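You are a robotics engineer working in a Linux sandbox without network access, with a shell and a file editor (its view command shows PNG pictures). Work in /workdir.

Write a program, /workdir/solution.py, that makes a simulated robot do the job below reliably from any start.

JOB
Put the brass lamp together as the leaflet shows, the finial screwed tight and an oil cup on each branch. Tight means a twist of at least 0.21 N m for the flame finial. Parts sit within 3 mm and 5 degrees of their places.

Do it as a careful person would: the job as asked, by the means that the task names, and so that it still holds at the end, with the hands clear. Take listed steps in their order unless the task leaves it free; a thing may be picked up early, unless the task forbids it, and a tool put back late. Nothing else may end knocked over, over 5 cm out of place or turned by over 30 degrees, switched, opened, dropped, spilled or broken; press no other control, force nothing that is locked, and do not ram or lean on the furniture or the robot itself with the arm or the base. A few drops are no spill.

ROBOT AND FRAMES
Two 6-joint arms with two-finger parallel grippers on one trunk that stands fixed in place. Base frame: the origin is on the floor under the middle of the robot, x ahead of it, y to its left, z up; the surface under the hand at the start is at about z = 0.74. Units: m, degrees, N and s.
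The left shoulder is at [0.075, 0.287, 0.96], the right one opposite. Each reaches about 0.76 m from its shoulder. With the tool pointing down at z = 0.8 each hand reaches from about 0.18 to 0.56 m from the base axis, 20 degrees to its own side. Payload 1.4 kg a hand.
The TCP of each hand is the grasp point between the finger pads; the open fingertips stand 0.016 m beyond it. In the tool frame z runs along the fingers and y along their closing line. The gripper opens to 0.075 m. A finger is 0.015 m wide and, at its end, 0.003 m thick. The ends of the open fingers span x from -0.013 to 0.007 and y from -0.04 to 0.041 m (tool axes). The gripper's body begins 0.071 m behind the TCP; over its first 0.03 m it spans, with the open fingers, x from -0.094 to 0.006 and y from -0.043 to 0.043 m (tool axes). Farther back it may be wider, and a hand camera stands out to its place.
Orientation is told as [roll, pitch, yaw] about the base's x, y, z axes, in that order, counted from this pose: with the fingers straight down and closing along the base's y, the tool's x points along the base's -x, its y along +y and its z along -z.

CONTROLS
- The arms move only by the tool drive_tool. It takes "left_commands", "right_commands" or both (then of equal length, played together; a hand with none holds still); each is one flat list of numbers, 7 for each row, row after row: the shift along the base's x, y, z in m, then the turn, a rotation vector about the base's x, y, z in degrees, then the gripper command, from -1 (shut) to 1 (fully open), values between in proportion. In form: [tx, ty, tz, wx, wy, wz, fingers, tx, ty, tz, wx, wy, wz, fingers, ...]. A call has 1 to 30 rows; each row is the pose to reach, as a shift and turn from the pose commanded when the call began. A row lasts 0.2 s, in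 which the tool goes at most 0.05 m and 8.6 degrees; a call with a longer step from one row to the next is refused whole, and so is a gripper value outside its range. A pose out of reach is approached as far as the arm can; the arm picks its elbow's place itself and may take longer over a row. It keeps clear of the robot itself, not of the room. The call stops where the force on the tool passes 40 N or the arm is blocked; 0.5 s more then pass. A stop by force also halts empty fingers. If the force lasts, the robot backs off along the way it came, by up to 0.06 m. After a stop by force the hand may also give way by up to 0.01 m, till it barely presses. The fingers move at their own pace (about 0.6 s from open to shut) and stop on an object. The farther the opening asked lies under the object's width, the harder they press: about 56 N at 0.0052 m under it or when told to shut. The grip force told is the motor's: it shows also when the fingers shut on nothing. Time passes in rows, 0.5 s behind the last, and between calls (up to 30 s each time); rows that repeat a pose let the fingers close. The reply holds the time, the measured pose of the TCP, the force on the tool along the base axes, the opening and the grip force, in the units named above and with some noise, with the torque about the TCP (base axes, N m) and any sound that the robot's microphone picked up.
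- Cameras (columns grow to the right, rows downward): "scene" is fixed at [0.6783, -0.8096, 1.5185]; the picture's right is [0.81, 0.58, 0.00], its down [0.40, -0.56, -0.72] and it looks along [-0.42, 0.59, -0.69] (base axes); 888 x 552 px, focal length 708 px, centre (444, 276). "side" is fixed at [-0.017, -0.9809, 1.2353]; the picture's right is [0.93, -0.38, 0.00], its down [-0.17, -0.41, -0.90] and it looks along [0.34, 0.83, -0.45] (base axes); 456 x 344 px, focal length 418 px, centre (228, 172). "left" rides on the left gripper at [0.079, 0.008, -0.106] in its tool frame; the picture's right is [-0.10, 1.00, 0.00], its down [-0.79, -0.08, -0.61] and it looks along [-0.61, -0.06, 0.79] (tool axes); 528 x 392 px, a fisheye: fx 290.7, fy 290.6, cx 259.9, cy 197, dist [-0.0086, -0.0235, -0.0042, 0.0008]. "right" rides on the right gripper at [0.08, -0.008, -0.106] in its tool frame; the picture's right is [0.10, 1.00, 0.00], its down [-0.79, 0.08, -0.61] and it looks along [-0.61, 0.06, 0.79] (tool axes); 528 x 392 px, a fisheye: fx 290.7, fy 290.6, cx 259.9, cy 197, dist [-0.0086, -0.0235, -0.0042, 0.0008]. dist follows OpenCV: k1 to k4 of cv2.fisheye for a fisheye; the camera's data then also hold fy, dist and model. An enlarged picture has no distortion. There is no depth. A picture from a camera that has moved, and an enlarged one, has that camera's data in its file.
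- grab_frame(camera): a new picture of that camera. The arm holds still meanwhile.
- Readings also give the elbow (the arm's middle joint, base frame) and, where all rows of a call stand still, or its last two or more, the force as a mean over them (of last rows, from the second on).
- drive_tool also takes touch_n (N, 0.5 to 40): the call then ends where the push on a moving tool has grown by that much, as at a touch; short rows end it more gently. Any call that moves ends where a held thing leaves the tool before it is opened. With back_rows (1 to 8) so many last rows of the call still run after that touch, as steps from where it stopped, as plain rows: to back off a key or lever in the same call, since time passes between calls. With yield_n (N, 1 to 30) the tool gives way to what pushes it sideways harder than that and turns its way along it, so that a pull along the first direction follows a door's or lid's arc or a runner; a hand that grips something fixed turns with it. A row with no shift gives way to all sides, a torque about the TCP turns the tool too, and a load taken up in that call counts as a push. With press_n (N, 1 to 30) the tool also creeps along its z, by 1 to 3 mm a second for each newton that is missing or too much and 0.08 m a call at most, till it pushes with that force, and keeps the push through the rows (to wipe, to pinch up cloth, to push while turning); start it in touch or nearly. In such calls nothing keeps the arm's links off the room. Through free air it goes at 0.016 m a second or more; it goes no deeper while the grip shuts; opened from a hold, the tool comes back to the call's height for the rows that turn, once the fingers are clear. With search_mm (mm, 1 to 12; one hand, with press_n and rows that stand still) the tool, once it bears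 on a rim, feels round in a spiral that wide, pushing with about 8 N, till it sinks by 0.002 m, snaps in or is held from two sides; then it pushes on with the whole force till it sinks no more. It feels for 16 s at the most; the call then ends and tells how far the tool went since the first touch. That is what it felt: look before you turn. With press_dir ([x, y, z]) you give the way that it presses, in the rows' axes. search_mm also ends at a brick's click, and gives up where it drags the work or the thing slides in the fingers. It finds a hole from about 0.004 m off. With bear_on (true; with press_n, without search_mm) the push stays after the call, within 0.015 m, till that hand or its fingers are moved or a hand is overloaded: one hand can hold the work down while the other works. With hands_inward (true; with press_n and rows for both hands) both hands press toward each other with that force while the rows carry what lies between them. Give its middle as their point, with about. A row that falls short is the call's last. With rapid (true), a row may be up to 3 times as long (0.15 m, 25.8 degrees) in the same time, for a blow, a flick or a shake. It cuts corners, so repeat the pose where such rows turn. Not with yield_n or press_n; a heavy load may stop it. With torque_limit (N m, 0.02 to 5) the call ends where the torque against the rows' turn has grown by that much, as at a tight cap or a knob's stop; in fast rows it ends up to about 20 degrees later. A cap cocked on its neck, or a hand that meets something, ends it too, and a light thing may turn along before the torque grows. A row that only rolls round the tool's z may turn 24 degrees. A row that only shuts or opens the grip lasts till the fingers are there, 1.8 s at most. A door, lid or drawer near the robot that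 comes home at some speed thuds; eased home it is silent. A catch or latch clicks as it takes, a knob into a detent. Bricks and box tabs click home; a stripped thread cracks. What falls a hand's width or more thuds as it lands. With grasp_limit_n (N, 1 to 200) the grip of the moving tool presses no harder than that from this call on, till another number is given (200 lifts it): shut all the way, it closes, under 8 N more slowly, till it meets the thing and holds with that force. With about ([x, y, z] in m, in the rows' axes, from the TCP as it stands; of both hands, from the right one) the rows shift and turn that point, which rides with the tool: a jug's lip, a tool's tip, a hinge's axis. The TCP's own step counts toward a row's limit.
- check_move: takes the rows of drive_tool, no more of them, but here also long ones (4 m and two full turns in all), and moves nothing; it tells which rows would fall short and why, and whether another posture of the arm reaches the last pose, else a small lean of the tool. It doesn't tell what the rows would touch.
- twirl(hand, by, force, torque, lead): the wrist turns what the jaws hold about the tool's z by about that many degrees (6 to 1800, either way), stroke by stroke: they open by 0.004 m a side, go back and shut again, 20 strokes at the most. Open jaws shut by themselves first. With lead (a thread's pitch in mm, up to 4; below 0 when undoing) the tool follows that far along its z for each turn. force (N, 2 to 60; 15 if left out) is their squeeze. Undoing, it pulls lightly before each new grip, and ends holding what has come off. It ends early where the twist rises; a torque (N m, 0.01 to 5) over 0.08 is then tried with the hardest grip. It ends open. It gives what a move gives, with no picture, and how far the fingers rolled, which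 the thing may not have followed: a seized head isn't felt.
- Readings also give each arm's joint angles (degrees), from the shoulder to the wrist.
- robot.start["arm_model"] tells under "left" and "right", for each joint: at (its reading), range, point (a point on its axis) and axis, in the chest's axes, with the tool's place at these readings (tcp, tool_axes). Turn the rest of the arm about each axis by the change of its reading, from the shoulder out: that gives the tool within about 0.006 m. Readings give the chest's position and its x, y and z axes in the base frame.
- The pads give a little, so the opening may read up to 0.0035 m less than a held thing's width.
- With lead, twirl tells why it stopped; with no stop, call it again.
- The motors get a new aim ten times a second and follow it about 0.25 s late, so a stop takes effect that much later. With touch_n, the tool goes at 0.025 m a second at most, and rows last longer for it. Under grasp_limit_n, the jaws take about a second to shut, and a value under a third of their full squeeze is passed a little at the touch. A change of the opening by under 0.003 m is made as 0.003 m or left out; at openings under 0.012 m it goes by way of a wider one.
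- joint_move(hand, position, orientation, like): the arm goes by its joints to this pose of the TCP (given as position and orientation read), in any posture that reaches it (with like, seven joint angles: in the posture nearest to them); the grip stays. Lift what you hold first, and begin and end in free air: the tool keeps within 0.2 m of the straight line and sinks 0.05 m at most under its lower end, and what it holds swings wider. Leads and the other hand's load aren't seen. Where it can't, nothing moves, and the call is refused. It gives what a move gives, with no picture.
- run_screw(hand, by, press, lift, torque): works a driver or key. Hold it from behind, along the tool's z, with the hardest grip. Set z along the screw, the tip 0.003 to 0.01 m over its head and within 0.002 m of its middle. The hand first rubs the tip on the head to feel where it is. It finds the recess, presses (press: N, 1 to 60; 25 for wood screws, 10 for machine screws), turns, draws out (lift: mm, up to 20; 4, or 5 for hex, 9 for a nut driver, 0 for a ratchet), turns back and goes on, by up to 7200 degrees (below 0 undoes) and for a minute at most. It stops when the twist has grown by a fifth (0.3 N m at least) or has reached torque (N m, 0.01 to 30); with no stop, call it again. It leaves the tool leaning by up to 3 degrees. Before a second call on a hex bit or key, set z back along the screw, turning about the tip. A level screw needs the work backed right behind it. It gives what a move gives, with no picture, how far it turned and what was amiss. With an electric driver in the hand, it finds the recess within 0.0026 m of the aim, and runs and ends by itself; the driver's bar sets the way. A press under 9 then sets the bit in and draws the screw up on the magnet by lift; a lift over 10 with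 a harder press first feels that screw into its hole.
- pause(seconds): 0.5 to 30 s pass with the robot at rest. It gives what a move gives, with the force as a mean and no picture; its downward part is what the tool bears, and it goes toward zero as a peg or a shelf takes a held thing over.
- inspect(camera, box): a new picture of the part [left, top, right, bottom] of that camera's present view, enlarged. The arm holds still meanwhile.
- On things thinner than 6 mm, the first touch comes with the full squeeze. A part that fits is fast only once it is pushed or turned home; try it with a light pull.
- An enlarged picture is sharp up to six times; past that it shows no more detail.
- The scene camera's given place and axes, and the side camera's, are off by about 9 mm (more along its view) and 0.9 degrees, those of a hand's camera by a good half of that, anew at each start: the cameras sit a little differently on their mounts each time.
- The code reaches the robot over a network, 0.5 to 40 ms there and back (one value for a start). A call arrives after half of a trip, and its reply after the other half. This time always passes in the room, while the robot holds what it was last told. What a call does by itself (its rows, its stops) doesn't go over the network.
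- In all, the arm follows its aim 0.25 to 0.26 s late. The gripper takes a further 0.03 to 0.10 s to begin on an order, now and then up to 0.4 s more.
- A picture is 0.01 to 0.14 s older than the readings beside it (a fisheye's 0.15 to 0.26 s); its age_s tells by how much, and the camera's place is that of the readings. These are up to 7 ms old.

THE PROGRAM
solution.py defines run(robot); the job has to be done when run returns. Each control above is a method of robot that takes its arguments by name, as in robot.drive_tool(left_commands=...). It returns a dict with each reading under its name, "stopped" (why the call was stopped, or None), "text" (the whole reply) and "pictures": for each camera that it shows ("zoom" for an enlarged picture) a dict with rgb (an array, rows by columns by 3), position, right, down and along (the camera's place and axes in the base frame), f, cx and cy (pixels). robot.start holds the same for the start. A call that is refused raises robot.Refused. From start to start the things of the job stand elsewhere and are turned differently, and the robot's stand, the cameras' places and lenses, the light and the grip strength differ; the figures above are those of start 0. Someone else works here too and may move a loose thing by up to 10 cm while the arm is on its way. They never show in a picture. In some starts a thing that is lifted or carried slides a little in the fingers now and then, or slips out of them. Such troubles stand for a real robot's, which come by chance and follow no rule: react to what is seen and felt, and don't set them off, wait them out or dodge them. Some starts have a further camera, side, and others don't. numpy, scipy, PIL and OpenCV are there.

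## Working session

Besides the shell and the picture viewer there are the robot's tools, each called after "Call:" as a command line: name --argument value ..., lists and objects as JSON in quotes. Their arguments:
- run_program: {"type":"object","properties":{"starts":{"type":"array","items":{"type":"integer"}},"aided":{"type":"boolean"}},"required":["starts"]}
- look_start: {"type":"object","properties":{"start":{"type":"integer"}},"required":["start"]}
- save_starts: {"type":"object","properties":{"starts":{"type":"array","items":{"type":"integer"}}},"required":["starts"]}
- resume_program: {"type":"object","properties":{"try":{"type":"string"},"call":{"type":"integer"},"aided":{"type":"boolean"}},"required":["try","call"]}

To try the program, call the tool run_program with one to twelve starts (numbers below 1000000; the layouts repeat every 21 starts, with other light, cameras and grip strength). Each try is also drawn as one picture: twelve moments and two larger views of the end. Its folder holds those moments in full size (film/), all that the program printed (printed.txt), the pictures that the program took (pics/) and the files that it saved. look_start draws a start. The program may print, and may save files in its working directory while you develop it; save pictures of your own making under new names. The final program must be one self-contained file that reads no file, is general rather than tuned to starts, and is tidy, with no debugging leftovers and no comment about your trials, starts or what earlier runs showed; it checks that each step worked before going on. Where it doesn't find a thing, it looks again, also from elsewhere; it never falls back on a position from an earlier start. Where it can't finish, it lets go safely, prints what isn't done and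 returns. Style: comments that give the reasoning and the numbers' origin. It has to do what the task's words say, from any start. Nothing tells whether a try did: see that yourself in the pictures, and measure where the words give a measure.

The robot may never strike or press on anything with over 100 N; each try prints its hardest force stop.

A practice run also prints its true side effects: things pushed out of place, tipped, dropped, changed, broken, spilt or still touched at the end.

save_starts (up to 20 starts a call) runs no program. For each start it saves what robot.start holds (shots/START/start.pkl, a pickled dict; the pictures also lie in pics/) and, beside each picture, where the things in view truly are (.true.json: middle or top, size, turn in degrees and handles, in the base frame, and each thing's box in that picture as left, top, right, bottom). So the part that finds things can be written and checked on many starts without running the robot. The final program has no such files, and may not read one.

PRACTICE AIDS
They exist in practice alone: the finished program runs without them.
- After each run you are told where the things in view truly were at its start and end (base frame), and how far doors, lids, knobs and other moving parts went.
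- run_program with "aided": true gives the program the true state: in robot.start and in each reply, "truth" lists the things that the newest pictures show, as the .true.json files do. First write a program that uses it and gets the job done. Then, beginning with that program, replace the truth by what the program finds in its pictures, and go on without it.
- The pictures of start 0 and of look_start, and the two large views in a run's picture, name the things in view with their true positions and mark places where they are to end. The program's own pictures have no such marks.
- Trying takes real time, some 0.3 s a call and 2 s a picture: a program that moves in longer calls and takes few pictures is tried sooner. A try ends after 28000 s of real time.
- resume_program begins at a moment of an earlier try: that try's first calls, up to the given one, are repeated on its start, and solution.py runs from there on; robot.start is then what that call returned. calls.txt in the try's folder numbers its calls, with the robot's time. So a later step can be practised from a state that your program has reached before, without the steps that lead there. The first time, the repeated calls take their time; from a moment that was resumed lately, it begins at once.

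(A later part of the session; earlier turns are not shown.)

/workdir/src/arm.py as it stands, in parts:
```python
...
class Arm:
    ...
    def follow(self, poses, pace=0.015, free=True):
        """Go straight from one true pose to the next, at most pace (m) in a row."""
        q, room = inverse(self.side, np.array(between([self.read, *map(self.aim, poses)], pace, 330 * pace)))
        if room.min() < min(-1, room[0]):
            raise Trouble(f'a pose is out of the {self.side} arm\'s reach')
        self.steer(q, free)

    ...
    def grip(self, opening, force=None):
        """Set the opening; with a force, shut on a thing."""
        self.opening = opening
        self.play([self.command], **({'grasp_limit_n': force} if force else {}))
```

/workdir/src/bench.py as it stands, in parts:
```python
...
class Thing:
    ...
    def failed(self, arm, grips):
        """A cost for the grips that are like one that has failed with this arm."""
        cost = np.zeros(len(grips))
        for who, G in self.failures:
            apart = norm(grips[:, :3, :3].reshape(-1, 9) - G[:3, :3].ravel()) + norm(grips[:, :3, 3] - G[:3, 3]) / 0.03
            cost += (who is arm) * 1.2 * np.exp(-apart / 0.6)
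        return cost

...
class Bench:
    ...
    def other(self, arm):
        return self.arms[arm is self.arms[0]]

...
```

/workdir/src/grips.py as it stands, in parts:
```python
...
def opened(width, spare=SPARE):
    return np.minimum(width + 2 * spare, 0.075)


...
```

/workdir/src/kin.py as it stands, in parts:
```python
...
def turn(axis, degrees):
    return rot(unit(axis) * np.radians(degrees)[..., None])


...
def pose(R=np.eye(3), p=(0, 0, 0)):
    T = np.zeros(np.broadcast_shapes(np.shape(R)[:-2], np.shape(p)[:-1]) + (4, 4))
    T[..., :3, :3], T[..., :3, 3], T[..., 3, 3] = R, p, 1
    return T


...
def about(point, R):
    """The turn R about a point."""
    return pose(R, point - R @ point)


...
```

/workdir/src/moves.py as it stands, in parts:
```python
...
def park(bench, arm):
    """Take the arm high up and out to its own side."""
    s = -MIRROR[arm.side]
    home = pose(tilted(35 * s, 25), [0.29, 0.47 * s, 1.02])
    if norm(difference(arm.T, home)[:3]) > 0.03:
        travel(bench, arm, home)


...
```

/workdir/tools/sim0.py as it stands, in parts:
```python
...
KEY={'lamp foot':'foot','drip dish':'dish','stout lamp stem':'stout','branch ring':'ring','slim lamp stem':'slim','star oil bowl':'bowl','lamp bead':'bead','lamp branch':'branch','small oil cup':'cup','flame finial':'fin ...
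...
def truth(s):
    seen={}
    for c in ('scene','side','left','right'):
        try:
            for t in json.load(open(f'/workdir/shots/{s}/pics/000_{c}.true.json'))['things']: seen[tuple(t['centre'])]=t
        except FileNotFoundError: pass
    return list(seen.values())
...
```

```bash
cd /workdir/src; cat turns.py job.py exp.py finding.py
```

```text
from moves import *


# --- Turning things round the rod ----------------------------------------------------------------------------

def wrapped(degrees, period=360):
    return (degrees + period / 2) % period - period / 2


def stretch(good):
    """First and last place of the longest unbroken run of true values."""
    ends = np.flatnonzero(np.diff(np.r_[0, good, 0])).reshape(-1, 2)
    return ends[np.argmax(ends[:, 1] - ends[:, 0])] - [0, 1] if len(ends) else (0, 0)


def fork(bench, ring, left):
    """The best stroke that leads a branch round between the open fingers: arm, branch, grip and degrees."""
    branches, grips = bench.fitted('branch'), Grips.of('branch')
    outer = np.flatnonzero((np.abs(grips.T[:, 1, 1]) > 0.99) & (grips.cost < 1.15)
                           & (grips.T[:, 0, 3] + (grips.T[:, 0, :3] * grips.pad).sum(1) > 0.04))
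    steps = np.linspace(0, left, int(abs(left) / 8) + 2)
    orbit = np.array([about(ring.T[:3, 3], R) for R in turn(UP, steps)])
    T = orbit @ (np.array([branch.T for branch in branches])[:, None] @ grips.T[outer])[:, :, None]
    best = np.inf, None
    for arm in bench.arms:
        # The branches go round with the hand, so they matter only at the start.
        now, later = Space(bench, arm, other=False), Space(bench, arm, branches, other=False)
        worst = np.maximum.accumulate(strain(arm, T), -1) + strain(arm, T[:, :, :1] @ pose(p=[0, 0, -0.04])) / 2
        bound = np.where(steps == 0, np.inf, worst + np.abs(steps - left) / 20)
        ends = bound.argmin(-1)

        def surcharge(i, j):
            way = T[i[:, None], j[:, None], (ends[i, j][:, None] * np.linspace(0, 1, 5)).astype(int)]
            q, width = arm.reach(way)[0], opened(grips.width[outer[j]], 0.005)
            return crowding(np.minimum(now.clearance(q[:, 0], width) + 0.002, later.clearance(q, width[:, None]).min(1)), 0.005)

        cost, place = cheapest(bound.min(-1), surcharge, best[0])
        if place:
            best = cost, (arm, branches[place[0]], outer[place[1]], steps[ends[place]])
    if not best[1]:
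        raise Trouble('no branch can be reached to turn the ring')
    return best[1]


def turn_ring(bench, degrees):
    """Turn the ring, which is loose on the rod till the finial is tight."""
    ring, grips = bench.fitted('ring')[0], Grips.of('branch')
    goal = heading(ring.T[:3, 0]) + degrees
    for _ in range(5):
        left = wrapped(goal - heading(ring.T[:3, 0]))
        if abs(left) < 6:
            return
        arm, branch, k, by = fork(bench, ring, left)
        log('FORK', left, by, arm.side, grips.T[k][2, :3], grips.width[k] * 1000)  # DEV
        park(bench, bench.other(arm))
        arm.grip(opened(grips.width[k], 0.005))
        travel(bench, arm, Space(bench, arm).way_out(branch.T @ grips.T[k], arm.width)[0])
        compare(bench, whole(ring, branch), [arm.side])
        arm.settle(branch.T @ grips.T[k], 0.002, 2)
        # The hand goes 4 degrees farther, which is the branch's play between the fingers.
        arm.follow([about(ring.T[:3, 3], turn(UP, a)) @ arm.T for a in np.linspace(0, by + 4 * np.sign(by), int(abs(by) / 6) + 2)[1:]], 0.008)
        ring.frame.local = ring.frame.local @ pose(turn(UP, by))
        ring.frame.loosen(resting(0.0003, 3))
        for other in bench.fitted('branch'):
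            other.frame.loosen(doubt(0.0003, 1.5))
        arm.follow([about(ring.T[:3, 3], turn(UP, -3 * np.sign(by))) @ arm.T])
        withdraw(bench, arm)
        if compare(bench, whole(ring, *bench.fitted('branch')), [arm.side, *bench.fixed]).max() < 1:
            raise Trouble('the ring is not to be seen after turning')
        log('   ring', wrapped(goal - heading(ring.T[:3, 0])))  # DEV


class Spanner:
    """The hand as a spanner for the finial.

    The rod's top is mostly too high and too far for the hand to stand over it and twirl, so the hand leans,
    takes the finial by its round base and swings round the rod, stroke by stroke."""
    OPEN, PAD, PINCH = 0.044, np.array([0, 0, 0.010]), 0.009     # the fingertips stay clear of the bead
    PITCH = 0.00125     # m a turn: an M8 thread
    # N m: twice what the task asks, as the reading is good to about 0.1. At 0.7 the whole lamp would turn.
    TIGHT = 0.42

    def __init__(self, bench):
        self.bench, choices = bench, []
        self.foot, self.bead, self.finial = (bench.fitted(kind)[0] for kind in ('foot', 'bead', 'finial'))
        for arm in bench.arms:
            azimuths = heading(self.foot.T[:3, 3] - SHOULDER[arm.side]) + np.arange(90, -91, -5.0)
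            space = Space(bench, arm, [self.finial, self.bead], other=False)
            for self.tilt in (30, 40, 50, 60, 70):
                T = self.hand(azimuths, LEVELS['finial'] + 0.004)
                cost = strain(arm, T)
                good = cost < 0.8
                good[good] = space.clearance(arm.reach(T[good])[0], self.OPEN) > 0.008
                first, last = stretch(good)
                spare = max(last - first - 24, 0) // 2
                arc = slice(first + spare, last - spare + 1)
                choices.append((cost[arc].mean() + self.tilt / 300 - len(azimuths[arc]) / 12, self.tilt, azimuths[arc], arm))
        _, self.tilt, arc, self.arm = min(choices, key=lambda choice: choice[0])
        if len(arc) < 8:
            raise Trouble('there is no room to turn the finial')
        self.stations, self.errors = np.linspace(arc[0], arc[-1], 5), np.zeros((5, 6))
        self.azimuth = arc[0]
        log('spanner', self.arm.side, self.tilt, self.stations)  # DEV

    def hand(self, azimuth, height=None):
        R, height = tilted(azimuth, self.tilt), height or self.finial.frame.local[2, 3]
        return pose(R, apply(self.foot.T, [0, 0, height + self.PINCH]) - R @ self.PAD)

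    def gap(self):
        return self.finial.T[2, 3] - self.bead.T[2, 3] - (LEVELS['finial'] - LEVELS['bead'])

    def look(self):
        return compare(self.bench, whole(self.bead, self.finial), [self.arm.side])[0, 1] == 1

    def rehearse(self):
        """Go once round the arc with open fingers, and note at each station how the arm's reading errs."""
        bench, arm = self.bench, self.arm
        park(bench, bench.other(arm))
        arm.grip(self.OPEN)
        travel(bench, arm, self.hand(self.stations[-1]) @ pose(p=[0, 0, -0.06]))
        self.look()
        arm.follow([self.hand(self.stations[-1]) @ pose(p=[0, 0, -0.02])])
        seen = self.look()
        for k in range(4, -1, -1):
            arm.follow([self.hand(a) for a in np.linspace(self.stations[min(k + 1, 4)], self.stations[k], 4)])
            seen += self.look()
            self.errors[k] = difference(arm.read, arm.T)
        if not seen:
            self.finial.fitted, self.finial.lost = False, True
            raise Trouble('the finial is not on the rod')

    def swing(self, end, free):
        azimuths = np.linspace(self.azimuth, end, int(abs(end - self.azimuth) / 6) + 2)[1:]
        errors = np.array([np.interp(-azimuths, -self.stations, e) for e in self.errors.T]).T
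        self.arm.steer(inverse(self.arm.side, np.array([*map(nudged, self.hand(azimuths), errors)]))[0], free)
        self.azimuth = end

    def follow_up(self, turned):
        """See how far the finial has gone with a stroke: all the way, or less where the fingers slid."""
        start, frame = self.finial.T, self.finial.frame
        for share in (1, 0.75, 0.5, 0.25, 0):
            T = pose(turn(UP, -share * turned + heading(start[:3, 0])), start[:3, 3] - UP * self.PITCH * share * turned / 360)
            frame.put(T, doubt([0.0003, 0.0003, 0.0005], [0.5, 0.5, 12]), self.foot.frame)
            if self.look():
                log('   stroke', turned, share, self.gap() * 1000, heading(self.finial.T[:3, 0]))  # DEV
                return
        frame.put(start, doubt([0.0003, 0.0003, 0.001], [0.5, 0.5, 45]), self.foot.frame)

    def run(self):
        """Run the finial down in a light grip that would slide if it bound, and tighten it in short steps."""
        arm, first, last, idle = self.arm, self.stations[0], self.stations[-1], [0.0]
        self.rehearse()
        for _ in range(4500 // int(first - last)):
            start, near = first, self.gap() < 0.0016 or idle[-1] > np.median(idle) + 0.15
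            if near:
                # The flame is wider than the base: begin where the fingers shut beside it, not on its edges.
                starts = np.arange(first, last + 20, -5)
                start = starts[np.argmax(np.abs(wrapped(starts - heading(self.finial.T[:3, 0]), 180)) < 40)]
                self.swing(start, True)
            DEV.width = 0.026  # DEV
            arm.grip(0.0, 200 if near else 12)
            if arm.width < 0.015:
                raise Trouble('the fingers missed the finial')
            twists = [0.0]
            for end in np.arange(start - 5, last - 1, -5) if near else [last]:
                self.swing(end, False)
                twists.append(arm.twist - np.clip(np.median(idle), 0, 0.15))
                if near: log('      twist', end, twists[-1], arm.force)  # DEV
                tight = near and min(twists[-2:]) > self.TIGHT - 0.1 and np.mean(twists[-2:]) > self.TIGHT
                if tight:
                    break
            idle, turned = idle + [arm.twist] * (not near), start - self.azimuth
            arm.relax()
            arm.grip(self.OPEN)
            self.swing(first, True)
            self.follow_up(turned)
            if tight:
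                withdraw(self.bench, arm)
                if self.gap() > 0.0025:
                    raise Trouble('the finial binds before it is down')
                return
        raise Trouble('the finial does not get tight')
from turns import *
from finding import *


# --- The job -------------------------------------------------------------------------------------------------

ORDER = ['dish', 'stout', 'ring', 'slim', *['branch'] * 4, 'bowl', 'bead', 'finial', *['cup'] * 4]     # the leaflet's
YAWS = turn(UP, np.arange(0, 360, 15.0))
SOCKETS = pose(turn(UP, np.arange(0, 360, 90.0))) @ pose(p=[0.0185, 0, 0.018])
PIN = [0.06, 0, 0.0217]     # where a cup sits on its branch
FAIR = 2.6      # a way that costs more is so tight or so stretched that a detour is worth looking for


def seats_for(bench, kind):
    """The free places on the lamp for a part of this kind."""
    taken = bench.fitted(kind)
    if kind == 'branch':
        places = [T for T in SOCKETS if all(norm(T[:2, 3] - other.frame.local[:2, 3]) > 0.01 for other in taken)]
        return Seats(kind, bench.fitted('ring') * len(places), places)
    if kind == 'cup':
        free = [branch for branch in bench.fitted('branch') if all(cup.frame.parent is not branch.frame for cup in taken)]
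        return Seats(kind, [branch for branch in free for _ in YAWS], np.tile(pose(YAWS, PIN), (len(free), 1, 1)))
    return Seats(kind, bench.fitted('foot') * len(YAWS), pose(YAWS, [0, 0, LEVELS[kind]]))


def lamp_to_be(bench, kind):
    """Points of the lamp as it will stand when a part of this kind is due, its branches turned any way."""
    clouds = [np.zeros((0, 3))]
    for earlier in dict.fromkeys(ORDER[:ORDER.index(kind) + (kind in PEGS)]):
        places = pose(p=[0, 0, LEVELS.get(earlier, LEVELS['ring'])])
        if earlier in PEGS:
            places = places @ pose(YAWS) @ SOCKETS[0] @ pose(p=np.multiply(PIN, earlier == 'cup'))
        clouds.append(apply(bench.fitted('foot')[0].T @ places, SHAPE[earlier].skin()[::8]).reshape(-1, 3))
    return np.vstack(clouds)


@contextmanager
def supposing(bench, points=np.zeros((0, 3)), ring=0.0):
    """Plan as if these points were in the way, too, and the ring were turned by so many degrees."""
    frame = bench.fitted('ring')[0].frame if ring else bench.fitted('foot')[0].frame
    before = bench.clutter, frame.local
    bench.clutter, frame.local = np.vstack([bench.clutter, points]), frame.local @ pose(turn(UP, ring))
    try:
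        yield
    finally:
        bench.clutter, frame.local = before


def free_spots(bench, thing):
    """A few free places on the table near the arms, each with the thing turned and laid in all ways."""
    foot = bench.fitted('foot')[0].T[:3, 3]
    places = np.array([(x, y, TABLE) for x in np.arange(0.26, 0.58, 0.015) for y in np.arange(-0.5, 0.5, 0.015)])
    others = np.vstack([bench.clutter] + [t.skin() for t in bench.things if t is not thing])
    room = cKDTree(others[:, :2]).query(places[:, :2])[0] - thing.shape.radius
    margin = -(places[:, :2] @ bench.ground[:, :2].T + bench.ground[:, 2]).max(1) - thing.shape.radius / 2
    far = norm((places[:, None] - np.array(list(SHOULDER.values())))[..., :2])
    cost = (np.exp(-room / 0.02) * 3 + np.exp(-margin / 0.01) + np.exp((0.15 - norm(places - foot)) / 0.02)
            + np.exp((far.min(1) - 0.52) / 0.04) + np.exp((0.27 - far.min(1)) / 0.03))
    chosen = []
    for handy in (far.max(1) - 0.58, far[:, 0] - 0.5, far[:, 1] - 0.5, far.max(1) - 0.58):     # for both arms, or one
        chosen.append(places[np.argmin(cost + np.exp(handy / 0.03))])
        cost = cost + 3 * (norm(places - chosen[-1]) < 0.07)
    yaws = turn(UP, np.arange(0, 360, 30.0))
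    poses = [laid(thing.kind, rest, yaws, place) for place in chosen for rest in RESTS[thing.kind][:PUT_WAYS.get(thing.kind, 1)]]
    return np.vstack(poses)


def shift_part(bench, thing, seats, direct=np.inf):
    """Move a part on the table to where it is better to take for the seats; false if nothing is gained."""
    spots = free_spots(bench, thing)
    onward = np.zeros(len(spots))
    if seats:
        alike = 12 if thing.kind in ROUND else 1
        onward = np.repeat([Way(bench, thing, seats, T, FAIR + 2).cost for T in spots[::alike]], alike)
    spots = Spots(spots, 2 * onward)
    way = Way(bench, thing, spots)
    log('RELAY', thing.kind, direct, onward.min(), way.cost, way.arm and (way.arm.side, onward[way.seat]))  # DEV
    if not way.arm or onward[way.seat] > direct - 0.8:
        return False
    take(bench, way.arm, thing, way.grip)
    put_down(bench, way.arm, spots)
    thing.failures.pop()
    return True


def fetch(bench, thing):
    """Bring a part nearer if it would be hard to take once the lamp has grown."""
    for _ in range(6):
        try:
            find_all(bench)
            with supposing(bench, lamp_to_be(bench, thing.kind)):
                cost = Way(bench, thing, Spots(thing.T[None])).cost
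            log('fetch', thing.kind, cost)  # DEV
            if cost < FAIR + 1:
                return
            if not shift_part(bench, thing, None):
                rake(bench, thing)
        except Trouble as trouble:
            log('TROUBLE', trouble)  # DEV
            recover(bench)


def ring_turns(bench):
    """Turns of the ring to think of, the smallest first. It is led by a branch, so it needs one."""
    return sorted(range(-160, 181, 20), key=abs) if 0 < len(bench.fitted('branch')) < 4 else [0]


def advance(bench, kind):
    """Take one step toward fitting a part of this kind: fit it, or make that possible."""
    seats, best = seats_for(bench, kind), (np.inf, None, None, 0)
    for degrees in ring_turns(bench):
        toll = 0.5 * bool(degrees) + abs(degrees) / 250
        with supposing(bench, ring=degrees):
            for thing in bench.loose(kind):
                way = Way(bench, thing, seats, limit=best[0] - toll)
                best = (way.cost + toll, thing, way, degrees) if way.arm else best
        if best[0] < toll + 1.6:
            break
    cost, thing, way, degrees = best
    log('PLAN', kind, cost, way and (way.arm.side, way.grip, way.seat), degrees)  # DEV
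    if way is None or way.cost > FAIR:
        anywhere = seats
        if len(ring_turns(bench)) > 1:
            anywhere = Seats(kind, bench.fitted('ring') * 12, pose(YAWS[::2]) @ SOCKETS[0], ignore=bench.fitted(kind))
        for other in sorted(bench.loose(kind), key=lambda t: t is not thing):
            if shift_part(bench, other, anywhere, way.cost if way else np.inf):
                return
    if way is None:
        return rake(bench, bench.loose(kind)[0])
    if degrees:
        return turn_ring(bench, degrees)
    take(bench, way.arm, thing, way.grip)
    try:
        fitting = Fitting(bench, way.arm, seats)
    except Trouble:     # it sits in the fingers otherwise than planned
        return put_down(bench, way.arm, Spots(free_spots(bench, thing)))
    fitting.run()


def aim_branches(bench):
    """Turn the ring so that all four pins are in reach, as it will not turn once the finial is tight."""
    grips, costs = Grips.of('cup'), []
    plain = np.flatnonzero((grips.cost < 0.3) & (grips.T[:, 2, 2] < -0.65) & (grips.T[:, 2, 0] < 0.3))
    turns = range(-45, 45, 10)
    for degrees in (0, *turns):
        with supposing(bench, lamp_top(bench), degrees):
            spaces, worst = [Space(bench, arm, other=False) for arm in bench.arms], 0
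            for branch in bench.fitted('branch'):
                seats, cost = Seats('cup', [branch] * 6, pose(YAWS[:6], PIN)), 9
                T, pads = seats.poses @ grips.T[plain, None], grips.pad[plain]
                for space in spaces:
                    cost = cheapest(seats.bound(space.arm, T, pads[:, None]),
                                    lambda i, j: seats.surcharge(space, T[i, j], pads[i], 0.047), cost)[0]
                worst = max(worst, cost)
        costs.append(worst + 0.4 * bool(degrees))
        if costs[0] < 0.8:
            break
    log('AIM', np.array(costs))  # DEV
    turn_ring(bench, (0, *turns)[np.argmin(costs)])


def lamp_top(bench):
    foot = bench.fitted('foot')[0].T
    return np.vstack([apply(foot @ pose(p=[0, 0, LEVELS[kind]]), SHAPE[kind].skin()) for kind in ('bowl', 'bead', 'finial')])


def recover(bench):
    """After a mishap: put down what is held, note what has slipped, and get the hands into the open."""
    for arm in bench.arms:
        thing = arm.held
        try:
            arm.relax()
            if arm.holds():
                arm.follow([shifted(arm.T, 0.01 * UP)])
                put_down(bench, arm, Spots(free_spots(bench, thing)))
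            elif thing:
                thing.frame.put(thing.T, doubt(0.01, 10))
                thing.lost, arm.held = True, None
            if Space(bench, arm).clearance(arm.q, arm.width) < 0.01:
                let_go(bench, arm, 0.004)
            park(bench, arm)
        except Trouble as trouble:
            log('TROUBLE in recovery', trouble)  # DEV


def persist(bench, done, step, tries=12):
    """Repeat a step, putting things right after each mishap, till its aim is reached."""
    for _ in range(tries):
        try:
            find_all(bench)
            if done():
                return
            step()
        except Trouble as trouble:
            log('TROUBLE', trouble)  # DEV
            recover(bench)
    if not done():
        raise Trouble('too many mishaps')


def assemble(bench):
    for thing in list(bench.things):
        if not thing.fitted:
            fetch(bench, thing)
    for n, kind in enumerate(ORDER):
        if len(bench.fitted(kind)) > ORDER[:n].count(kind): continue  # DEV
        DEV.save(bench)  # DEV
        if kind == 'bowl':
            aim_branches(bench)
        persist(bench, lambda: len(bench.fitted(kind)) > ORDER[:n].count(kind), lambda: advance(bench, kind))
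        if kind == 'finial':
            DEV.save(bench)  # DEV
            Spanner(bench).run()
    for arm in bench.arms:
        park(bench, arm)
from job import *
import sys,pickle; sys.path.insert(0,'/workdir/tools')
from sim0 import true_pose, KEY
DEV.on=True
def alltruth(robot):
    seen={}; pics={}
    for c in ('scene','side','left','right'):
        try: r=robot.grab_frame(camera=c)
        except robot.Refused: continue
        pics.update(r['pictures'])
        for t in r.get('truth',[]): seen[tuple(t['centre'])]=t
    return list(seen.values()),dict(robot.start,pictures=pics)
def setup(robot):
    robot=Counted(robot)
    if 'left' not in robot.start.get('pictures',{}) or 'scene' not in robot.start['pictures']: robot.truth,robot.start=alltruth(robot)
    b=Bench(robot); order=['foot','dish','stout','ring','slim','branch','bowl','bead','finial','cup']
    for t in sorted(robot.truth,key=lambda t:order.index(KEY[t['name']])):
        k,T=true_pose(t); th=Thing(b,k,T,resting(.001,0 if k in ROUND else 2)+(doubt(.0005,2) if t['tilt'] else 0))
        if k!='foot' and t['centre'][2]>.785:
            s=seats_for(b,k); P=s.poses; j=np.argmin(norm(P[:,:3,3]-T[:3,3])*100+norm(P[:,:3,0]-T[:3,0]))
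            th.frame.put(pose(turn(UP,heading(T[:3,0])),P[j][:3,3]),doubt(.0005,1),s.holders[j].frame); th.fitted=True
        b.things.append(th); th.fitted|=k=='foot'
    b.ground=ConvexHull([t.centre[:2] for t in b.things]).equations
    for a in b.arms: park(b,a)
    for a in b.arms: log('calib',b.calibrate(a))
    DEV.on=False
    for name in b.cameras:
        v=b.snap(name)
        for t in sorted(b.things,key=lambda t:-t.shape.radius)[:9]: b.measure(v,t)
    DEV.on=True
    return b
def save(b,*more):
    r=b.robot; b.robot=None
    pickle.dump((b,)+more,open('ckpt_%d.pkl'%DEV.calls,'wb')); b.robot=r; log('CKPT')
def load(robot,run,call):
    import glob
    out=pickle.load(open(glob.glob('/workdir/runs/%s*/ckpt_%d.pkl'%(run,call))[0],'rb')); b=out[0]
    b.robot=Counted(robot); DEV.calls=call
    for t in b.things: t.shape=SHAPE[t.kind]; t.shapes=[t.shape,SHAPE['rod']] if t.kind=='foot' else [t.shape]
    return out if len(out)>1 else b
def tell(b,*names):
    r=b.robot.grab_frame(camera='scene')
    for t in r.get('truth',[]):
        if KEY[t['name']] in names: log('TRUE',{k:v for k,v in t.items() if k not in('size','box','handles')})
def refresh(b,thing):
    r=b.robot.grab_frame(camera='scene'); L=[true_pose(t) for t in r['truth']]
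    L=[T for k,T in L if k==thing.kind and all(norm(T[:3,3]-o.T[:3,3])>.01 for o in b.things if o is not thing)]
    if L: thing.frame.put(min(L,key=lambda T:norm(T[:3,3]-thing.T[:3,3])),resting(.002,0 if thing.kind in ROUND else 2))
    thing.lost=False
DEV.refresh=refresh; DEV.save=save
def do(b,kind):
    for attempt in range(3):
        L=[t for t in b.things if t.kind==kind and not t.fitted]; s=seats_for(b,kind)
        thing=min(L,key=lambda t:Way(b,t,s).cost) if len(L)>1 else L[0]
        try: return fit(b,thing)
        except Trouble as e:
            log('TROUBLE',e)
            if any(a.held for a in b.arms): raise
            for a in b.arms: park(b,a)
            refresh(b,thing)
def guarded(f):
    def run(robot):
        import traceback
        try: f(robot)
        except Exception: log('CRASH',traceback.format_exc()[-900:]); print('crash')
    return run
from moves import *
def find_all(bench):
    for t in bench.things:
        if t.lost: DEV.refresh(bench,t)
```

```bash
cd /workdir/tools; cat dry.py sim0.py g.sh fits.py pics.py mont.py; cat ../solution.py; tail -30 ../v/dry4.txt
```

```text
"""Kinematic dry run: perfect arms, no pictures."""
from sim0 import *
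import job, exp, dev, moves, turns
from job import *
class Dry:
    Refused=RuntimeError
    def __init__(self,s):
        self.start=pickle.load(open(f'/workdir/shots/{s}/start.pkl','rb')); self.T={a:read_pose(self.start,a) for a in SIDES}; self.w={a:.075 for a in SIDES}; self.n=0
    def drive_tool(self,**kw):
        self.n+=1; DEV.calls+=1
        for a in SIDES:
            if a+'_commands' in kw:
                r=np.reshape(kw[a+'_commands'],(-1,7))[-1]; self.T[a]=nudged(self.T[a],np.r_[r[:3],np.radians(r[3:6])])
                self.w[a]=(r[6]+1)*.0375 if r[6]>-1 else DEV.width if 'grasp_limit_n' in kw else self.w[a]
        out={'stopped':None,'text':''}
        for a in SIDES:
            out.update({a+'_position':self.T[a][:3,3],a+'_orientation':Rotation.from_matrix(self.T[a][:3,:3]@DOWN).as_euler('xyz',degrees=True),a+'_grip_width':self.w[a],a+'_contact_force':[0,0,0],a+'_ft_torque':[0,0,0]})
        return out
Arm.FRICTION=np.zeros(6); Arm.BACKLASH=0
Bench.snap=lambda *a,**k:None
Bench.measure=lambda *a,**k:True
Spanner.run=lambda s:(s.rehearse(),withdraw(s.bench,s.arm))
DEV.save=lambda b:None
def found(b,t): t.lost=False
DEV.refresh=found
def dry(s):
    b=Bench(Dry(s))
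    for t in truth(s):
        k,T=true_pose(t); b.things.append(Thing(b,k,T,doubt(.001,1))); b.things[-1].fitted=k=='foot'
    b.ground=ConvexHull([t.centre[:2] for t in b.things]).equations
    for a in b.arms: park(b,a)
    return b
def cheat(b,thing):
    s=seats_for(b,thing.kind); thing.frame.put(s.poses[0],doubt(.001,1),s.holders[0].frame); thing.fitted=True
    for a in b.arms: a.held=None
if __name__=='__main__':
    for s in map(int,sys.argv[1:]) if sys.argv[1:] else range(21):
        DEV.on=True; DEV.f=open('/workdir/v/dry%d.txt'%s,'w'); DEV.calls=0
        b=dry(s); t0=time.time(); end='ok'
        try: assemble(b)
        except Trouble as e: end='FAILED %s'%e
        out=[]
        for l in open('/workdir/v/dry%d.txt'%s):
            w=l.split()[1:]
            if w[0]=='PLAN': out.append(w[1][:2]+w[2][:3]+('@'+w[-1] if w[-1]!='0' else ''))
            elif w[0]=='RELAY': out.append('R(%s %s)'%(w[1][:2],w[3][:3]))
            elif w[0] in('RAKE','FORK'): out.append(w[0].lower())
            elif w[0]=='TROUBLE': out.append('['+' '.join(w[1:6])+']')
        print(s,'%ds'%(time.time()-t0),b.robot.n,end,' '.join(out)[:420],flush=True)
import sys; sys.path[:0]=['/workdir/src','/workdir/tools']
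from job import *
import pickle, json, time
from mont import mont
DEV.on=False
KEY={'lamp foot':'foot','drip dish':'dish','stout lamp stem':'stout','branch ring':'ring','slim lamp stem':'slim','star oil bowl':'bowl','lamp bead':'bead','lamp branch':'branch','small oil cup':'cup','flame finial':'finial'}
BOX={'foot':(0,0,.1095),'dish':(0,0,.01),'stout':(0,0,.02),'ring':(0,0,.009),'slim':(0,0,.025),'bowl':(0,0,.013),'bead':(0,0,.007),'branch':(.032,0,.0085),'cup':(0,0,.014),'finial':(0,0,.03)}
def true_pose(t):
    k=KEY[t['name']]; R=turn(UP,t['yaw']+54*(k in('cup','bowl')))
    if k=='branch': R=R@(turn([1,0,0],90)@turn(UP,3.4)@turn([0,1,0],0)@turn(UP,-3.4) if t['tilt']>60 else turn([0,1,0],t['tilt']*(-1 if t['tilt']<10 else 1)))
    if k=='branch' and t['tilt']>60: R=R@turn(UP,3.4)
    if k=='finial': R=R@turn([1,0,0],t['tilt'])
    return k,pose(R,np.array(t['centre'])-R@BOX[k])
class Fake:
    def __init__(self,s): self.start=pickle.load(open(f'/workdir/shots/{s}/start.pkl','rb'))
def truth(s):
    seen={}
    for c in ('scene','side','left','right'):
        try:
            for t in json.load(open(f'/workdir/shots/{s}/pics/000_{c}.true.json'))['things']: seen[tuple(t['centre'])]=t
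        except FileNotFoundError: pass
    return list(seen.values())
def fake(s):
    b=Bench(Fake(s))
    for t in truth(s):
        k,T=true_pose(t); b.things.append(Thing(b,k,T,doubt(.001,1)))
    return b
#!/bin/bash
# g.sh RUN pattern
grep -v "settle\|^ *File\|^ *[~^]*$" /workdir/runs/$1*/log.txt | grep -E "$2" | cut -c1-${3:-140}
import sys,glob; sys.path.insert(0,'/workdir/tools')
from mont import mont
d=sorted(glob.glob('/workdir/runs/'+sys.argv[1]+'*'))[-1]; n=[int(x) for x in sys.argv[2:]]
mont(['%s/fits/%04d.jpg'%(d,i) for i in n],'/workdir/v/f.png',min(5,len(n)),1,[str(i) for i in n])
import sys,glob,cv2; sys.path.insert(0,'/workdir/tools')
from mont import mont
d=sorted(glob.glob('/workdir/runs/'+sys.argv[1]+'*'))[-1]; sc=float(sys.argv[2])
F=[f for i in sys.argv[3:] for f in (sorted(glob.glob('%s/pics/%03d_*.png'%(d,int(i)))) if i[0]!='f' else [sorted(glob.glob(d+'/film/*'))[int(i[1:])]])]
mont(F,'/workdir/v/p.png',min(len(F),max(1,int(1600/(cv2.imread(F[0]).shape[1]*sc)))),sc,[f.split('/')[-1] for f in F])
import sys, cv2, numpy as np
def mont(files, out, cols=3, scale=1.0, labels=None):
    ims=[cv2.imread(f) if isinstance(f,str) else f for f in files]
    ims=[cv2.resize(i,None,fx=scale,fy=scale,interpolation=cv2.INTER_AREA if scale<1 else cv2.INTER_CUBIC) for i in ims]
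    h=max(i.shape[0] for i in ims); w=max(i.shape[1] for i in ims)
    rows=(len(ims)+cols-1)//cols
    M=np.zeros((h*rows,w*cols,3),np.uint8)
    for k,i in enumerate(ims):
        r,c=divmod(k,cols); M[r*h:r*h+i.shape[0],c*w:c*w+i.shape[1]]=i
        lab=labels[k] if labels else (files[k][-28:] if isinstance(files[k],str) else str(k))
        cv2.putText(M,lab,(c*w+3,r*h+12),0,0.4,(0,0,0),3); cv2.putText(M,lab,(c*w+3,r*h+12),0,0.4,(0,255,255),1)
    cv2.imwrite(out,M)
if __name__=='__main__':
    mont(sys.argv[4:],sys.argv[1],int(sys.argv[2]),float(sys.argv[3]))
import sys; sys.path.insert(0,'/workdir/src')
from exp import *
U=np.array([1e3,1e3,1e3,57,57,57])
@guarded
def run(robot):
    b,s=load(robot,'022',489); arm=s.arm; A=s.stations; fin=s.finial; foot=s.foot
    log(s.tilt,A)
    h=s.height(); s.swing(A[0]-3,A[0],(h,h),True)
    for n in range(2):
        arm.grip(0,200); log('w',arm.width*1e3,b.robot.last[arm.side+'_finger_force'])
        for a in np.arange(A[0],A[-1]+1,-6):
            e=s.swing(a,a-6,(h,h),False); r=b.robot.last; log(round(a-6),e*U,arm.force,r[arm.side+'_ft_torque'])
            if abs(r[arm.side+'_ft_torque'][2])>1.2: break
        tell(b,'finial','foot','ring')
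        arm.relax(); arm.grip(s.OPEN); save(b,s)
        s.swing(a-6,A[0],(h,h),True)
        fin.frame.put(pose(turn(UP,heading(fin.T[:3,0])+a-6-A[0]),fin.T[:3,3]),doubt([.0003,.0003,.0006],[.5,.5,12]),foot.frame)
        log(s.look(),s.height()*1e3); save(b,s)
 217       settle [ 0.  0. -0. -0.  0.  0.] [-0.  0. -0.  0. -0. -0.]
 217 TROUBLE a pose is out of the right arm's reach
 224 PLAN branch 3.43 ('right', np.int64(840), np.int64(0)) -160
 224 FORK -160.0 -129.52 right [-0.8  0.  -0.6] 20.0
 228       settle [ 0.  0. -0. -0.  0.  0.] [-0.  0. -0.  0. -0. -0.]
 228 TROUBLE a pose is out of the right arm's reach
 235 PLAN branch 3.43 ('right', np.int64(840), np.int64(0)) -160
 235 FORK -160.0 -129.52 right [-0.8  0.  -0.6] 20.0
 239       settle [ 0.  0. -0. -0.  0.  0.] [-0.  0. -0.  0. -0. -0.]
 239 TROUBLE a pose is out of the right arm's reach
 246 PLAN branch 3.43 ('right', np.int64(840), np.int64(0)) -160
 246 FORK -160.0 -129.52 right [-0.8  0.  -0.6] 20.0
 250       settle [ 0.  0. -0. -0.  0.  0.] [-0.  0. -0.  0. -0. -0.]
 250 TROUBLE a pose is out of the right arm's reach
 257 PLAN branch 3.43 ('right', np.int64(840), np.int64(0)) -160
 257 FORK -160.0 -129.52 right [-0.8  0.  -0.6] 20.0
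 261       settle [ 0.  0. -0. -0.  0.  0.] [-0.  0. -0.  0. -0. -0.]
 261 TROUBLE a pose is out of the right arm's reach
 268 PLAN branch 3.43 ('right', np.int64(840), np.int64(0)) -160
 268 FORK -160.0 -129.52 right [-0.8  0.  -0.6] 20.0
 272       settle [ 0.  0. -0. -0.  0.  0.] [-0.  0. -0.  0. -0. -0.]
 272 TROUBLE a pose is out of the right arm's reach
 279 PLAN branch 3.43 ('right', np.int64(840), np.int64(0)) -160
 279 FORK -160.0 -129.52 right [-0.8  0.  -0.6] 20.0
 283       settle [ 0.  0. -0. -0.  0.  0.] [-0.  0. -0.  0. -0. -0.]
 283 TROUBLE a pose is out of the right arm's reach
 290 PLAN branch 3.43 ('right', np.int64(840), np.int64(0)) -160
 290 FORK -160.0 -129.52 right [-0.8  0.  -0.6] 20.0
 294       settle [ 0.  0. -0. -0.  0.  0.] [-0.  0. -0.  0. -0. -0.]
 294 TROUBLE a pose is out of the right arm's reach
```

View /workdir/start0/pics/000_scene.png

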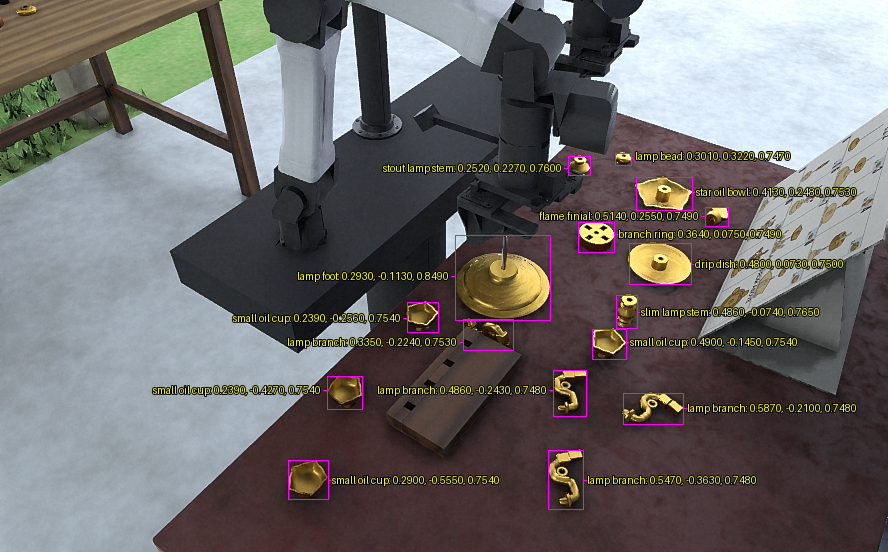

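```bash
cd /workdir/src; python3 - <<'E'
import re
s=open('turns.py').read()
s=s.replace('''def fork(bench, ring, left):
    """The best stroke that leads a branch round between the open fingers: arm, branch, grip and degrees."""''','''FORK_PLAY = 4       # degrees that the hand goes round before a finger meets the branch


def fork(bench, ring, left):
    """The best stroke that leads a branch round between the open fingers: arm, branch, grip and degrees."""''')
s=s.replace('''    steps = np.linspace(0, left, int(abs(left) / 8) + 2)''','''    steps = np.linspace(0, left + FORK_PLAY * np.sign(left), int(abs(left) / 8) + 3)''')
s=s.replace('''        bound = np.where(steps == 0, np.inf, worst + np.abs(steps - left) / 20)
''','''        worst += np.array([branch.failed(arm, grips.T[outer]) for branch in branches])[..., None]
        bound = np.where(np.abs(steps) < 2 * FORK_PLAY, np.inf, 1.5 * worst + np.abs(steps - steps[-1]) / 20)
''')
s=s.replace('''        park(bench, bench.other(arm))
        arm.grip(opened(grips.width[k], 0.005))''','''        branch.failures.append((arm, grips.T[k]))
        park(bench, bench.other(arm))
        arm.grip(opened(grips.width[k], 0.005))''')
s=s.replace('''        # The hand goes 4 degrees farther, which is the branch's play between the fingers.
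        arm.follow([about(ring.T[:3, 3], turn(UP, a)) @ arm.T for a in np.linspace(0, by + 4 * np.sign(by), int(abs(by) / 6) + 2)[1:]], 0.008)
        ring.frame.local = ring.frame.local @ pose(turn(UP, by))
''','''        steps = np.linspace(0, by, int(abs(by) / 6) + 2)[1:]
        arm.follow([about(ring.T[:3, 3], R) @ branch.T @ grips.T[k] for R in turn(UP, steps)], 0.008)
        branch.failures.pop()
        ring.frame.local = ring.frame.local @ pose(turn(UP, by - FORK_PLAY * np.sign(by)))
''')
open('turns.py','w').write(s)
E
cd ../tools; (timeout 560 python3 dry.py 4 17 1 3 5 6 7 8 9 > ../v/d1.txt 2>&1 &) ; timeout 560 python3 dry.py 10 11 12 13 14 15 16 18 19 20 > ../v/d2.txt 2>&1; cat ../v/d1.txt ../v/d2.txt
```

```text
/workdir/src/arm.py:155: UserWarning: Gimbal lock detected. Setting third angle to zero since it is not possible to uniquely determine all angles.
  self.play(forward(self.side, aims)[0])
/workdir/src/arm.py:189: UserWarning: Gimbal lock detected. Setting third angle to zero since it is not possible to uniquely determine all angles.
  self.play([self.command], **({'grasp_limit_n': force} if force else {}))
4 42s 349 ok R(br 0.0) rake di0.8 st0.3 ri0.9 sl0.4 br0.8 br1.9 br2.6@40 fork br1.9 br3.4@-160 fork fork br2.2 bo0.3 be1.2 fiinf R(fi 1.0) fi1.0 cu0.2 cu0.2 cu0.3 cu1.0
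17 31s 272 FAILED a pose is out of the left arm's reach R(br 0.0) rake R(br 0.0) rake R(br 0.0) di0.9 st0.4 ri0.9 sl0.3 br1.6 br1.8 br2.1 br2.8@-120 fork fork br1.8 fork bo0.4 be1.2 fi2.1
1 33s 265 FAILED a pose is out of the left arm's reach R(cu 0.0) R(fi 0.0) rake di0.9 st0.3 ri0.9 sl0.4 br1.5 br1.8 br2.5@60 fork br1.7 br2.8@-80 fork br1.9 bo0.3 be1.2 fi4.2 R(fi 1.0)
3 54s 350 ok di0.8 st0.5 ri0.9 sl0.3 br1.0 br2.0 br2.6@-60 fork br1.9 br4.3@-120 R(br 1.7) br2.7@-80 fork br1.8 bo0.3 be1.1 fi3.1 R(fi 1.0) fi1.1 cu0.2 cu0.2 cu0.3 cu1.0
5 102s 349 ok di0.9 st0.4 ri0.9 sl0.3 br1.4 br1.8 br2.2 brinf R(br 1.6) rake brinf R(br 1.6) rake brinf R(br 1.6) rake brinf R(br 1.6) rake brinf R(br 1.6) rake br3.4@-100 fork fork br2.5 bo0.4 be1.1 fi1.5 cu0.1 cu0.2 cu0.5 cu1.0
6 56s 361 ok di0.8 st0.4 ri0.9 sl0.3 br1.1 br2.5@60 fork br1.8 br4.6@-160 R(br 1.6) br1.9 brinf R(br 1.6) br2.6@100 fork br1.7 bo0.3 be1.2 fi1.8 cu0.2 cu0.2 cu0.3 cu0.6
7 62s 367 ok R(br 0.0) rake di0.8 st0.3 ri0.9 sl0.4 br1.8 br2.8@-100 fork fork br1.9 br3.6@80 R(br 1.7) br1.8 br4.9@-60 R(br 1.7) br2.6@60 fork br1.9 bo0.3 be1.1 fi1.2 cu0.2 cu0.2 cu0.4 cu1.2
8 49s 337 ok di0.9 st0.4 ri0.8 sl0.4 br1.4 br1.5 br3.8@60 R(br 1.5) br1.8 brinf R(br 1.5) br2.4@40 fork br1.7 bo0.3 be1.2 fi1.7 cu0.2 cu0.2 cu0.4 cu1.3
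9 47s 341 ok R(br 0.0) di0.9 st0.3 ri0.9 sl0.4 br0.8 br2.1 br2.8@-100 fork br1.9 br3.8 R(br 1.7) br1.8 bo0.4 be1.1 fi1.4 cu0.2 cu0.2 cu0.3 cu0.4
/workdir/src/arm.py:155: UserWarning: Gimbal lock detected. Setting third angle to zero since it is not possible to uniquely determine all angles.
  self.play(forward(self.side, aims)[0])
/workdir/src/arm.py:189: UserWarning: Gimbal lock detected. Setting third angle to zero since it is not possible to uniquely determine all angles.
  self.play([self.command], **({'grasp_limit_n': force} if force else {}))
10 48s 347 ok R(br 0.0) di0.8 st0.4 ri0.9 sl0.3 br0.8 br2.1 br2.4 brinf R(br 1.6) br2.5@60 fork br1.7 fork bo0.4 be1.2 fi1.4 cu0.1 cu0.2 cu0.3 cu1.4
11 52s 338 ok di0.9 st0.4 ri0.8 sl0.3 br1.8 br2.0 br3.9@160 R(br 1.7) br1.8 brinf R(br 1.7) br2.6@100 fork br1.7 bo0.3 be1.1 fi1.4 cu0.2 cu0.2 cu0.3 cu0.7
12 28s 150 FAILED too many mishaps di0.9 st0.4 ri0.8 sl0.3 br1.3 br2.7@-80 fork fork [no branch can be reached] br2.6@-40 [no branch can be reached] br2.6@-40 [no branch can be reached] br2.6@-40 [no branch can be reached] br2.6@-40 [no branch can be reached] br2.6@-40 [no branch can be reached] br2.6@-40 [no branch can be reached] br2.6@-40 [no branch can be reached] br2.6@-40 [no branch can be reached] br2.6@-40 [no branch can be reached] br2.6@-40 
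13 43s 328 ok di0.9 st0.3 ri0.9 sl0.3 br0.8 br1.9 br2.6@40 fork br1.9 br6.1@-160 R(br 1.6) br2.9@80 fork br2.0 bo0.3 be1.1 fi1.3 cu0.2 cu0.2 cu0.2 cu1.4
14 71s 346 ok di0.8 st0.3 ri0.9 sl0.3 br2.0 br2.5 br2.5 br4.4@140 R(br 1.7) br2.5@80 fork br1.7 bo0.4 be1.1 fi1.4 cu0.2 cu0.2 cu0.3 cu2.6 R(cu 0.5) cu0.6
15 87s 385 ok R(br 0.0) rake R(br 0.0) rake di0.9 st0.4 ri0.9 sl0.4 br1.9 br2.6@40 fork br1.9 br3.5@-40 R(br 1.6) br2.6@-60 fork br1.9 brinf R(br 1.6) br2.9@-120 fork br1.9 bo0.3 be1.1 fi1.0 cu0.2 cu0.2 cu0.2 cu2.9 R(cu 0.6) cu0.6
16 43s 330 ok di0.8 st0.3 ri0.9 sl0.4 br2.0 br2.1 br2.6@-40 fork br2.0 brinf R(br 1.6) br2.5@80 fork br1.7 bo0.3 be1.2 fi1.0 cu0.2 cu0.2 cu0.3 cu0.6
```

```bash
cd /workdir/v; cat d2.txt | tail -3; grep -v settle dry12.txt | grep -E "PLAN|FORK|ring|RELAY|TROUB" | head -14; grep -E "PLAN|FORK|ring|RELAY|TROUB|RAKE|fetch" dry5.txt | sed -n 1,45p | cut -c1-120; cd ../tools; python3 -c "
from sim0 import *
for s in (5,12):
  print(s)
  for t in truth(s):
    if KEY[t['name']] in ('foot','branch'): print(t['name'],t['centre'],t['yaw'],t['tilt'])
"
```

```text
14 71s 346 ok di0.8 st0.3 ri0.9 sl0.3 br2.0 br2.5 br2.5 br4.4@140 R(br 1.7) br2.5@80 fork br1.7 bo0.4 be1.1 fi1.4 cu0.2 cu0.2 cu0.3 cu2.6 R(cu 0.5) cu0.6
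15 87s 385 ok R(br 0.0) rake R(br 0.0) rake di0.9 st0.4 ri0.9 sl0.4 br1.9 br2.6@40 fork br1.9 br3.5@-40 R(br 1.6) br2.6@-60 fork br1.9 brinf R(br 1.6) br2.9@-120 fork br1.9 bo0.3 be1.1 fi1.0 cu0.2 cu0.2 cu0.2 cu2.9 R(cu 0.6) cu0.6
16 43s 330 ok di0.8 st0.3 ri0.9 sl0.4 br2.0 br2.1 br2.6@-40 fork br2.0 brinf R(br 1.6) br2.5@80 fork br1.7 bo0.3 be1.2 fi1.0 cu0.2 cu0.2 cu0.3 cu0.6
   2 fetch ring 0.84
   2 PLAN dish 0.92 ('left', np.int64(257), np.int64(10)) 0
  28 PLAN stout 0.44 ('left', np.int64(2714), np.int64(15)) 0
  48 PLAN ring 0.89 ('right', np.int64(2498), np.int64(17)) 0
  70 PLAN slim 0.37 ('right', np.int64(626), np.int64(23)) 0
  92 PLAN branch 1.37 ('left', np.int64(824), np.int64(3)) 0
 109 PLAN branch 2.71 ('left', np.int64(820), np.int64(0)) -80
 109 FORK -80.0 -14.0 left [-0.  0. -1.] 20.0
 116    ring -70.0
 116 FORK -70.0 -14.8 left [-0.2  0.  -1. ] 20.0
 122    ring -59.2
 122 TROUBLE no branch can be reached to turn the ring
 128 PLAN branch 2.61 ('left', np.int64(821), np.int64(0)) -40
 128 TROUBLE no branch can be reached to turn the ring
   2 fetch dish 0.48
   2 fetch stout 0.36
   2 fetch ring 0.81
   2 fetch slim 0.26
   2 fetch bowl 0.31
   2 fetch bead 1.27
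   2 fetch branch 1.85
   2 fetch cup 0.22
   2 fetch branch 0.24
   2 fetch cup 0.34
   2 fetch branch 0.28
   2 fetch cup 0.22
   2 fetch branch 1.96
   2 fetch cup 0.2
   2 fetch finial 0.64
   2 PLAN dish 0.91 ('left', np.int64(971), np.int64(0)) 0
  28 PLAN stout 0.43 ('left', np.int64(3172), np.int64(22)) 0
  54 PLAN ring 0.94 ('right', np.int64(194), np.int64(3)) 0
  76 PLAN slim 0.39 ('right', np.int64(1778), np.int64(21)) 0
  98 PLAN branch 1.49 ('right', np.int64(848), np.int64(0)) 0
 115 PLAN branch 1.81 ('left', np.int64(820), np.int64(0)) 0
 133 PLAN branch 2.23 ('right', np.int64(797), np.int64(0)) 0
 151 PLAN branch inf None 0
 151 RELAY branch inf 1.64 inf None
 151 RAKE branch 0.47 right [67.6 -6.  75.3] [-0.   0.8 -0.5]
 159 PLAN branch inf None 0
 159 RELAY branch inf 1.64 inf None
 159 RAKE branch 0.45 right [64.1 -7.3 75.6] [-0.   0.7 -0.7]
 165 PLAN branch inf None 0
 165 RELAY branch inf 1.64 inf None
 165 RAKE branch 0.44 right [60.5 -8.7 75.7] [-0.   0.6 -0.8]
 171 PLAN branch inf None 0
 171 RELAY branch inf 1.64 inf None
 171 RAKE branch 0.44 right [ 56.8 -10.2  75.7] [-0.   0.6 -0.8]
 177 PLAN branch inf None 0
 177 RELAY branch inf 1.64 inf None
 177 RAKE branch 0.44 right [ 53.1 -11.7  75.7] [-0.   0.6 -0.8]
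 183 PLAN branch 3.45 ('left', np.int64(861), np.int64(0)) -100
 183 FORK -100.0 -44.57 left [-0.6  0.  -0.8] 20.0
 190    ring -59.43
 190 FORK -59.43 -63.43 right [-0.8  0.  -0.6] 20.0
 200    ring -0.0
 200 PLAN branch 2.55 ('left', np.int64(861), np.int64(0)) 0
 219 PLAN bowl 0.4 ('left', np.int64(120), np.int64(21)) 0
 238 PLAN bead 1.16 ('left', np.int64(1129), np.int64(19)) 0
5
lamp foot [0.528, 0.065, 0.849] -97.0 0
lamp branch [0.588, -0.31, 0.748] 19.0 90
lamp branch [0.47, -0.176, 0.767] -10.0 3
lamp branch [0.635, -0.07, 0.753] 11.0 21
lamp branch [0.345, -0.056, 0.748] 129.0 90
12
lamp foot [0.451, 0.013, 0.849] -91.0 0
lamp branch [0.418, -0.121, 0.766] 62.0 3
lamp branch [0.315, 0.089, 0.748] 97.0 90
lamp branch [0.596, 0.021, 0.748] 22.0 90
lamp branch [0.669, -0.161, 0.748] -150.0 90
```

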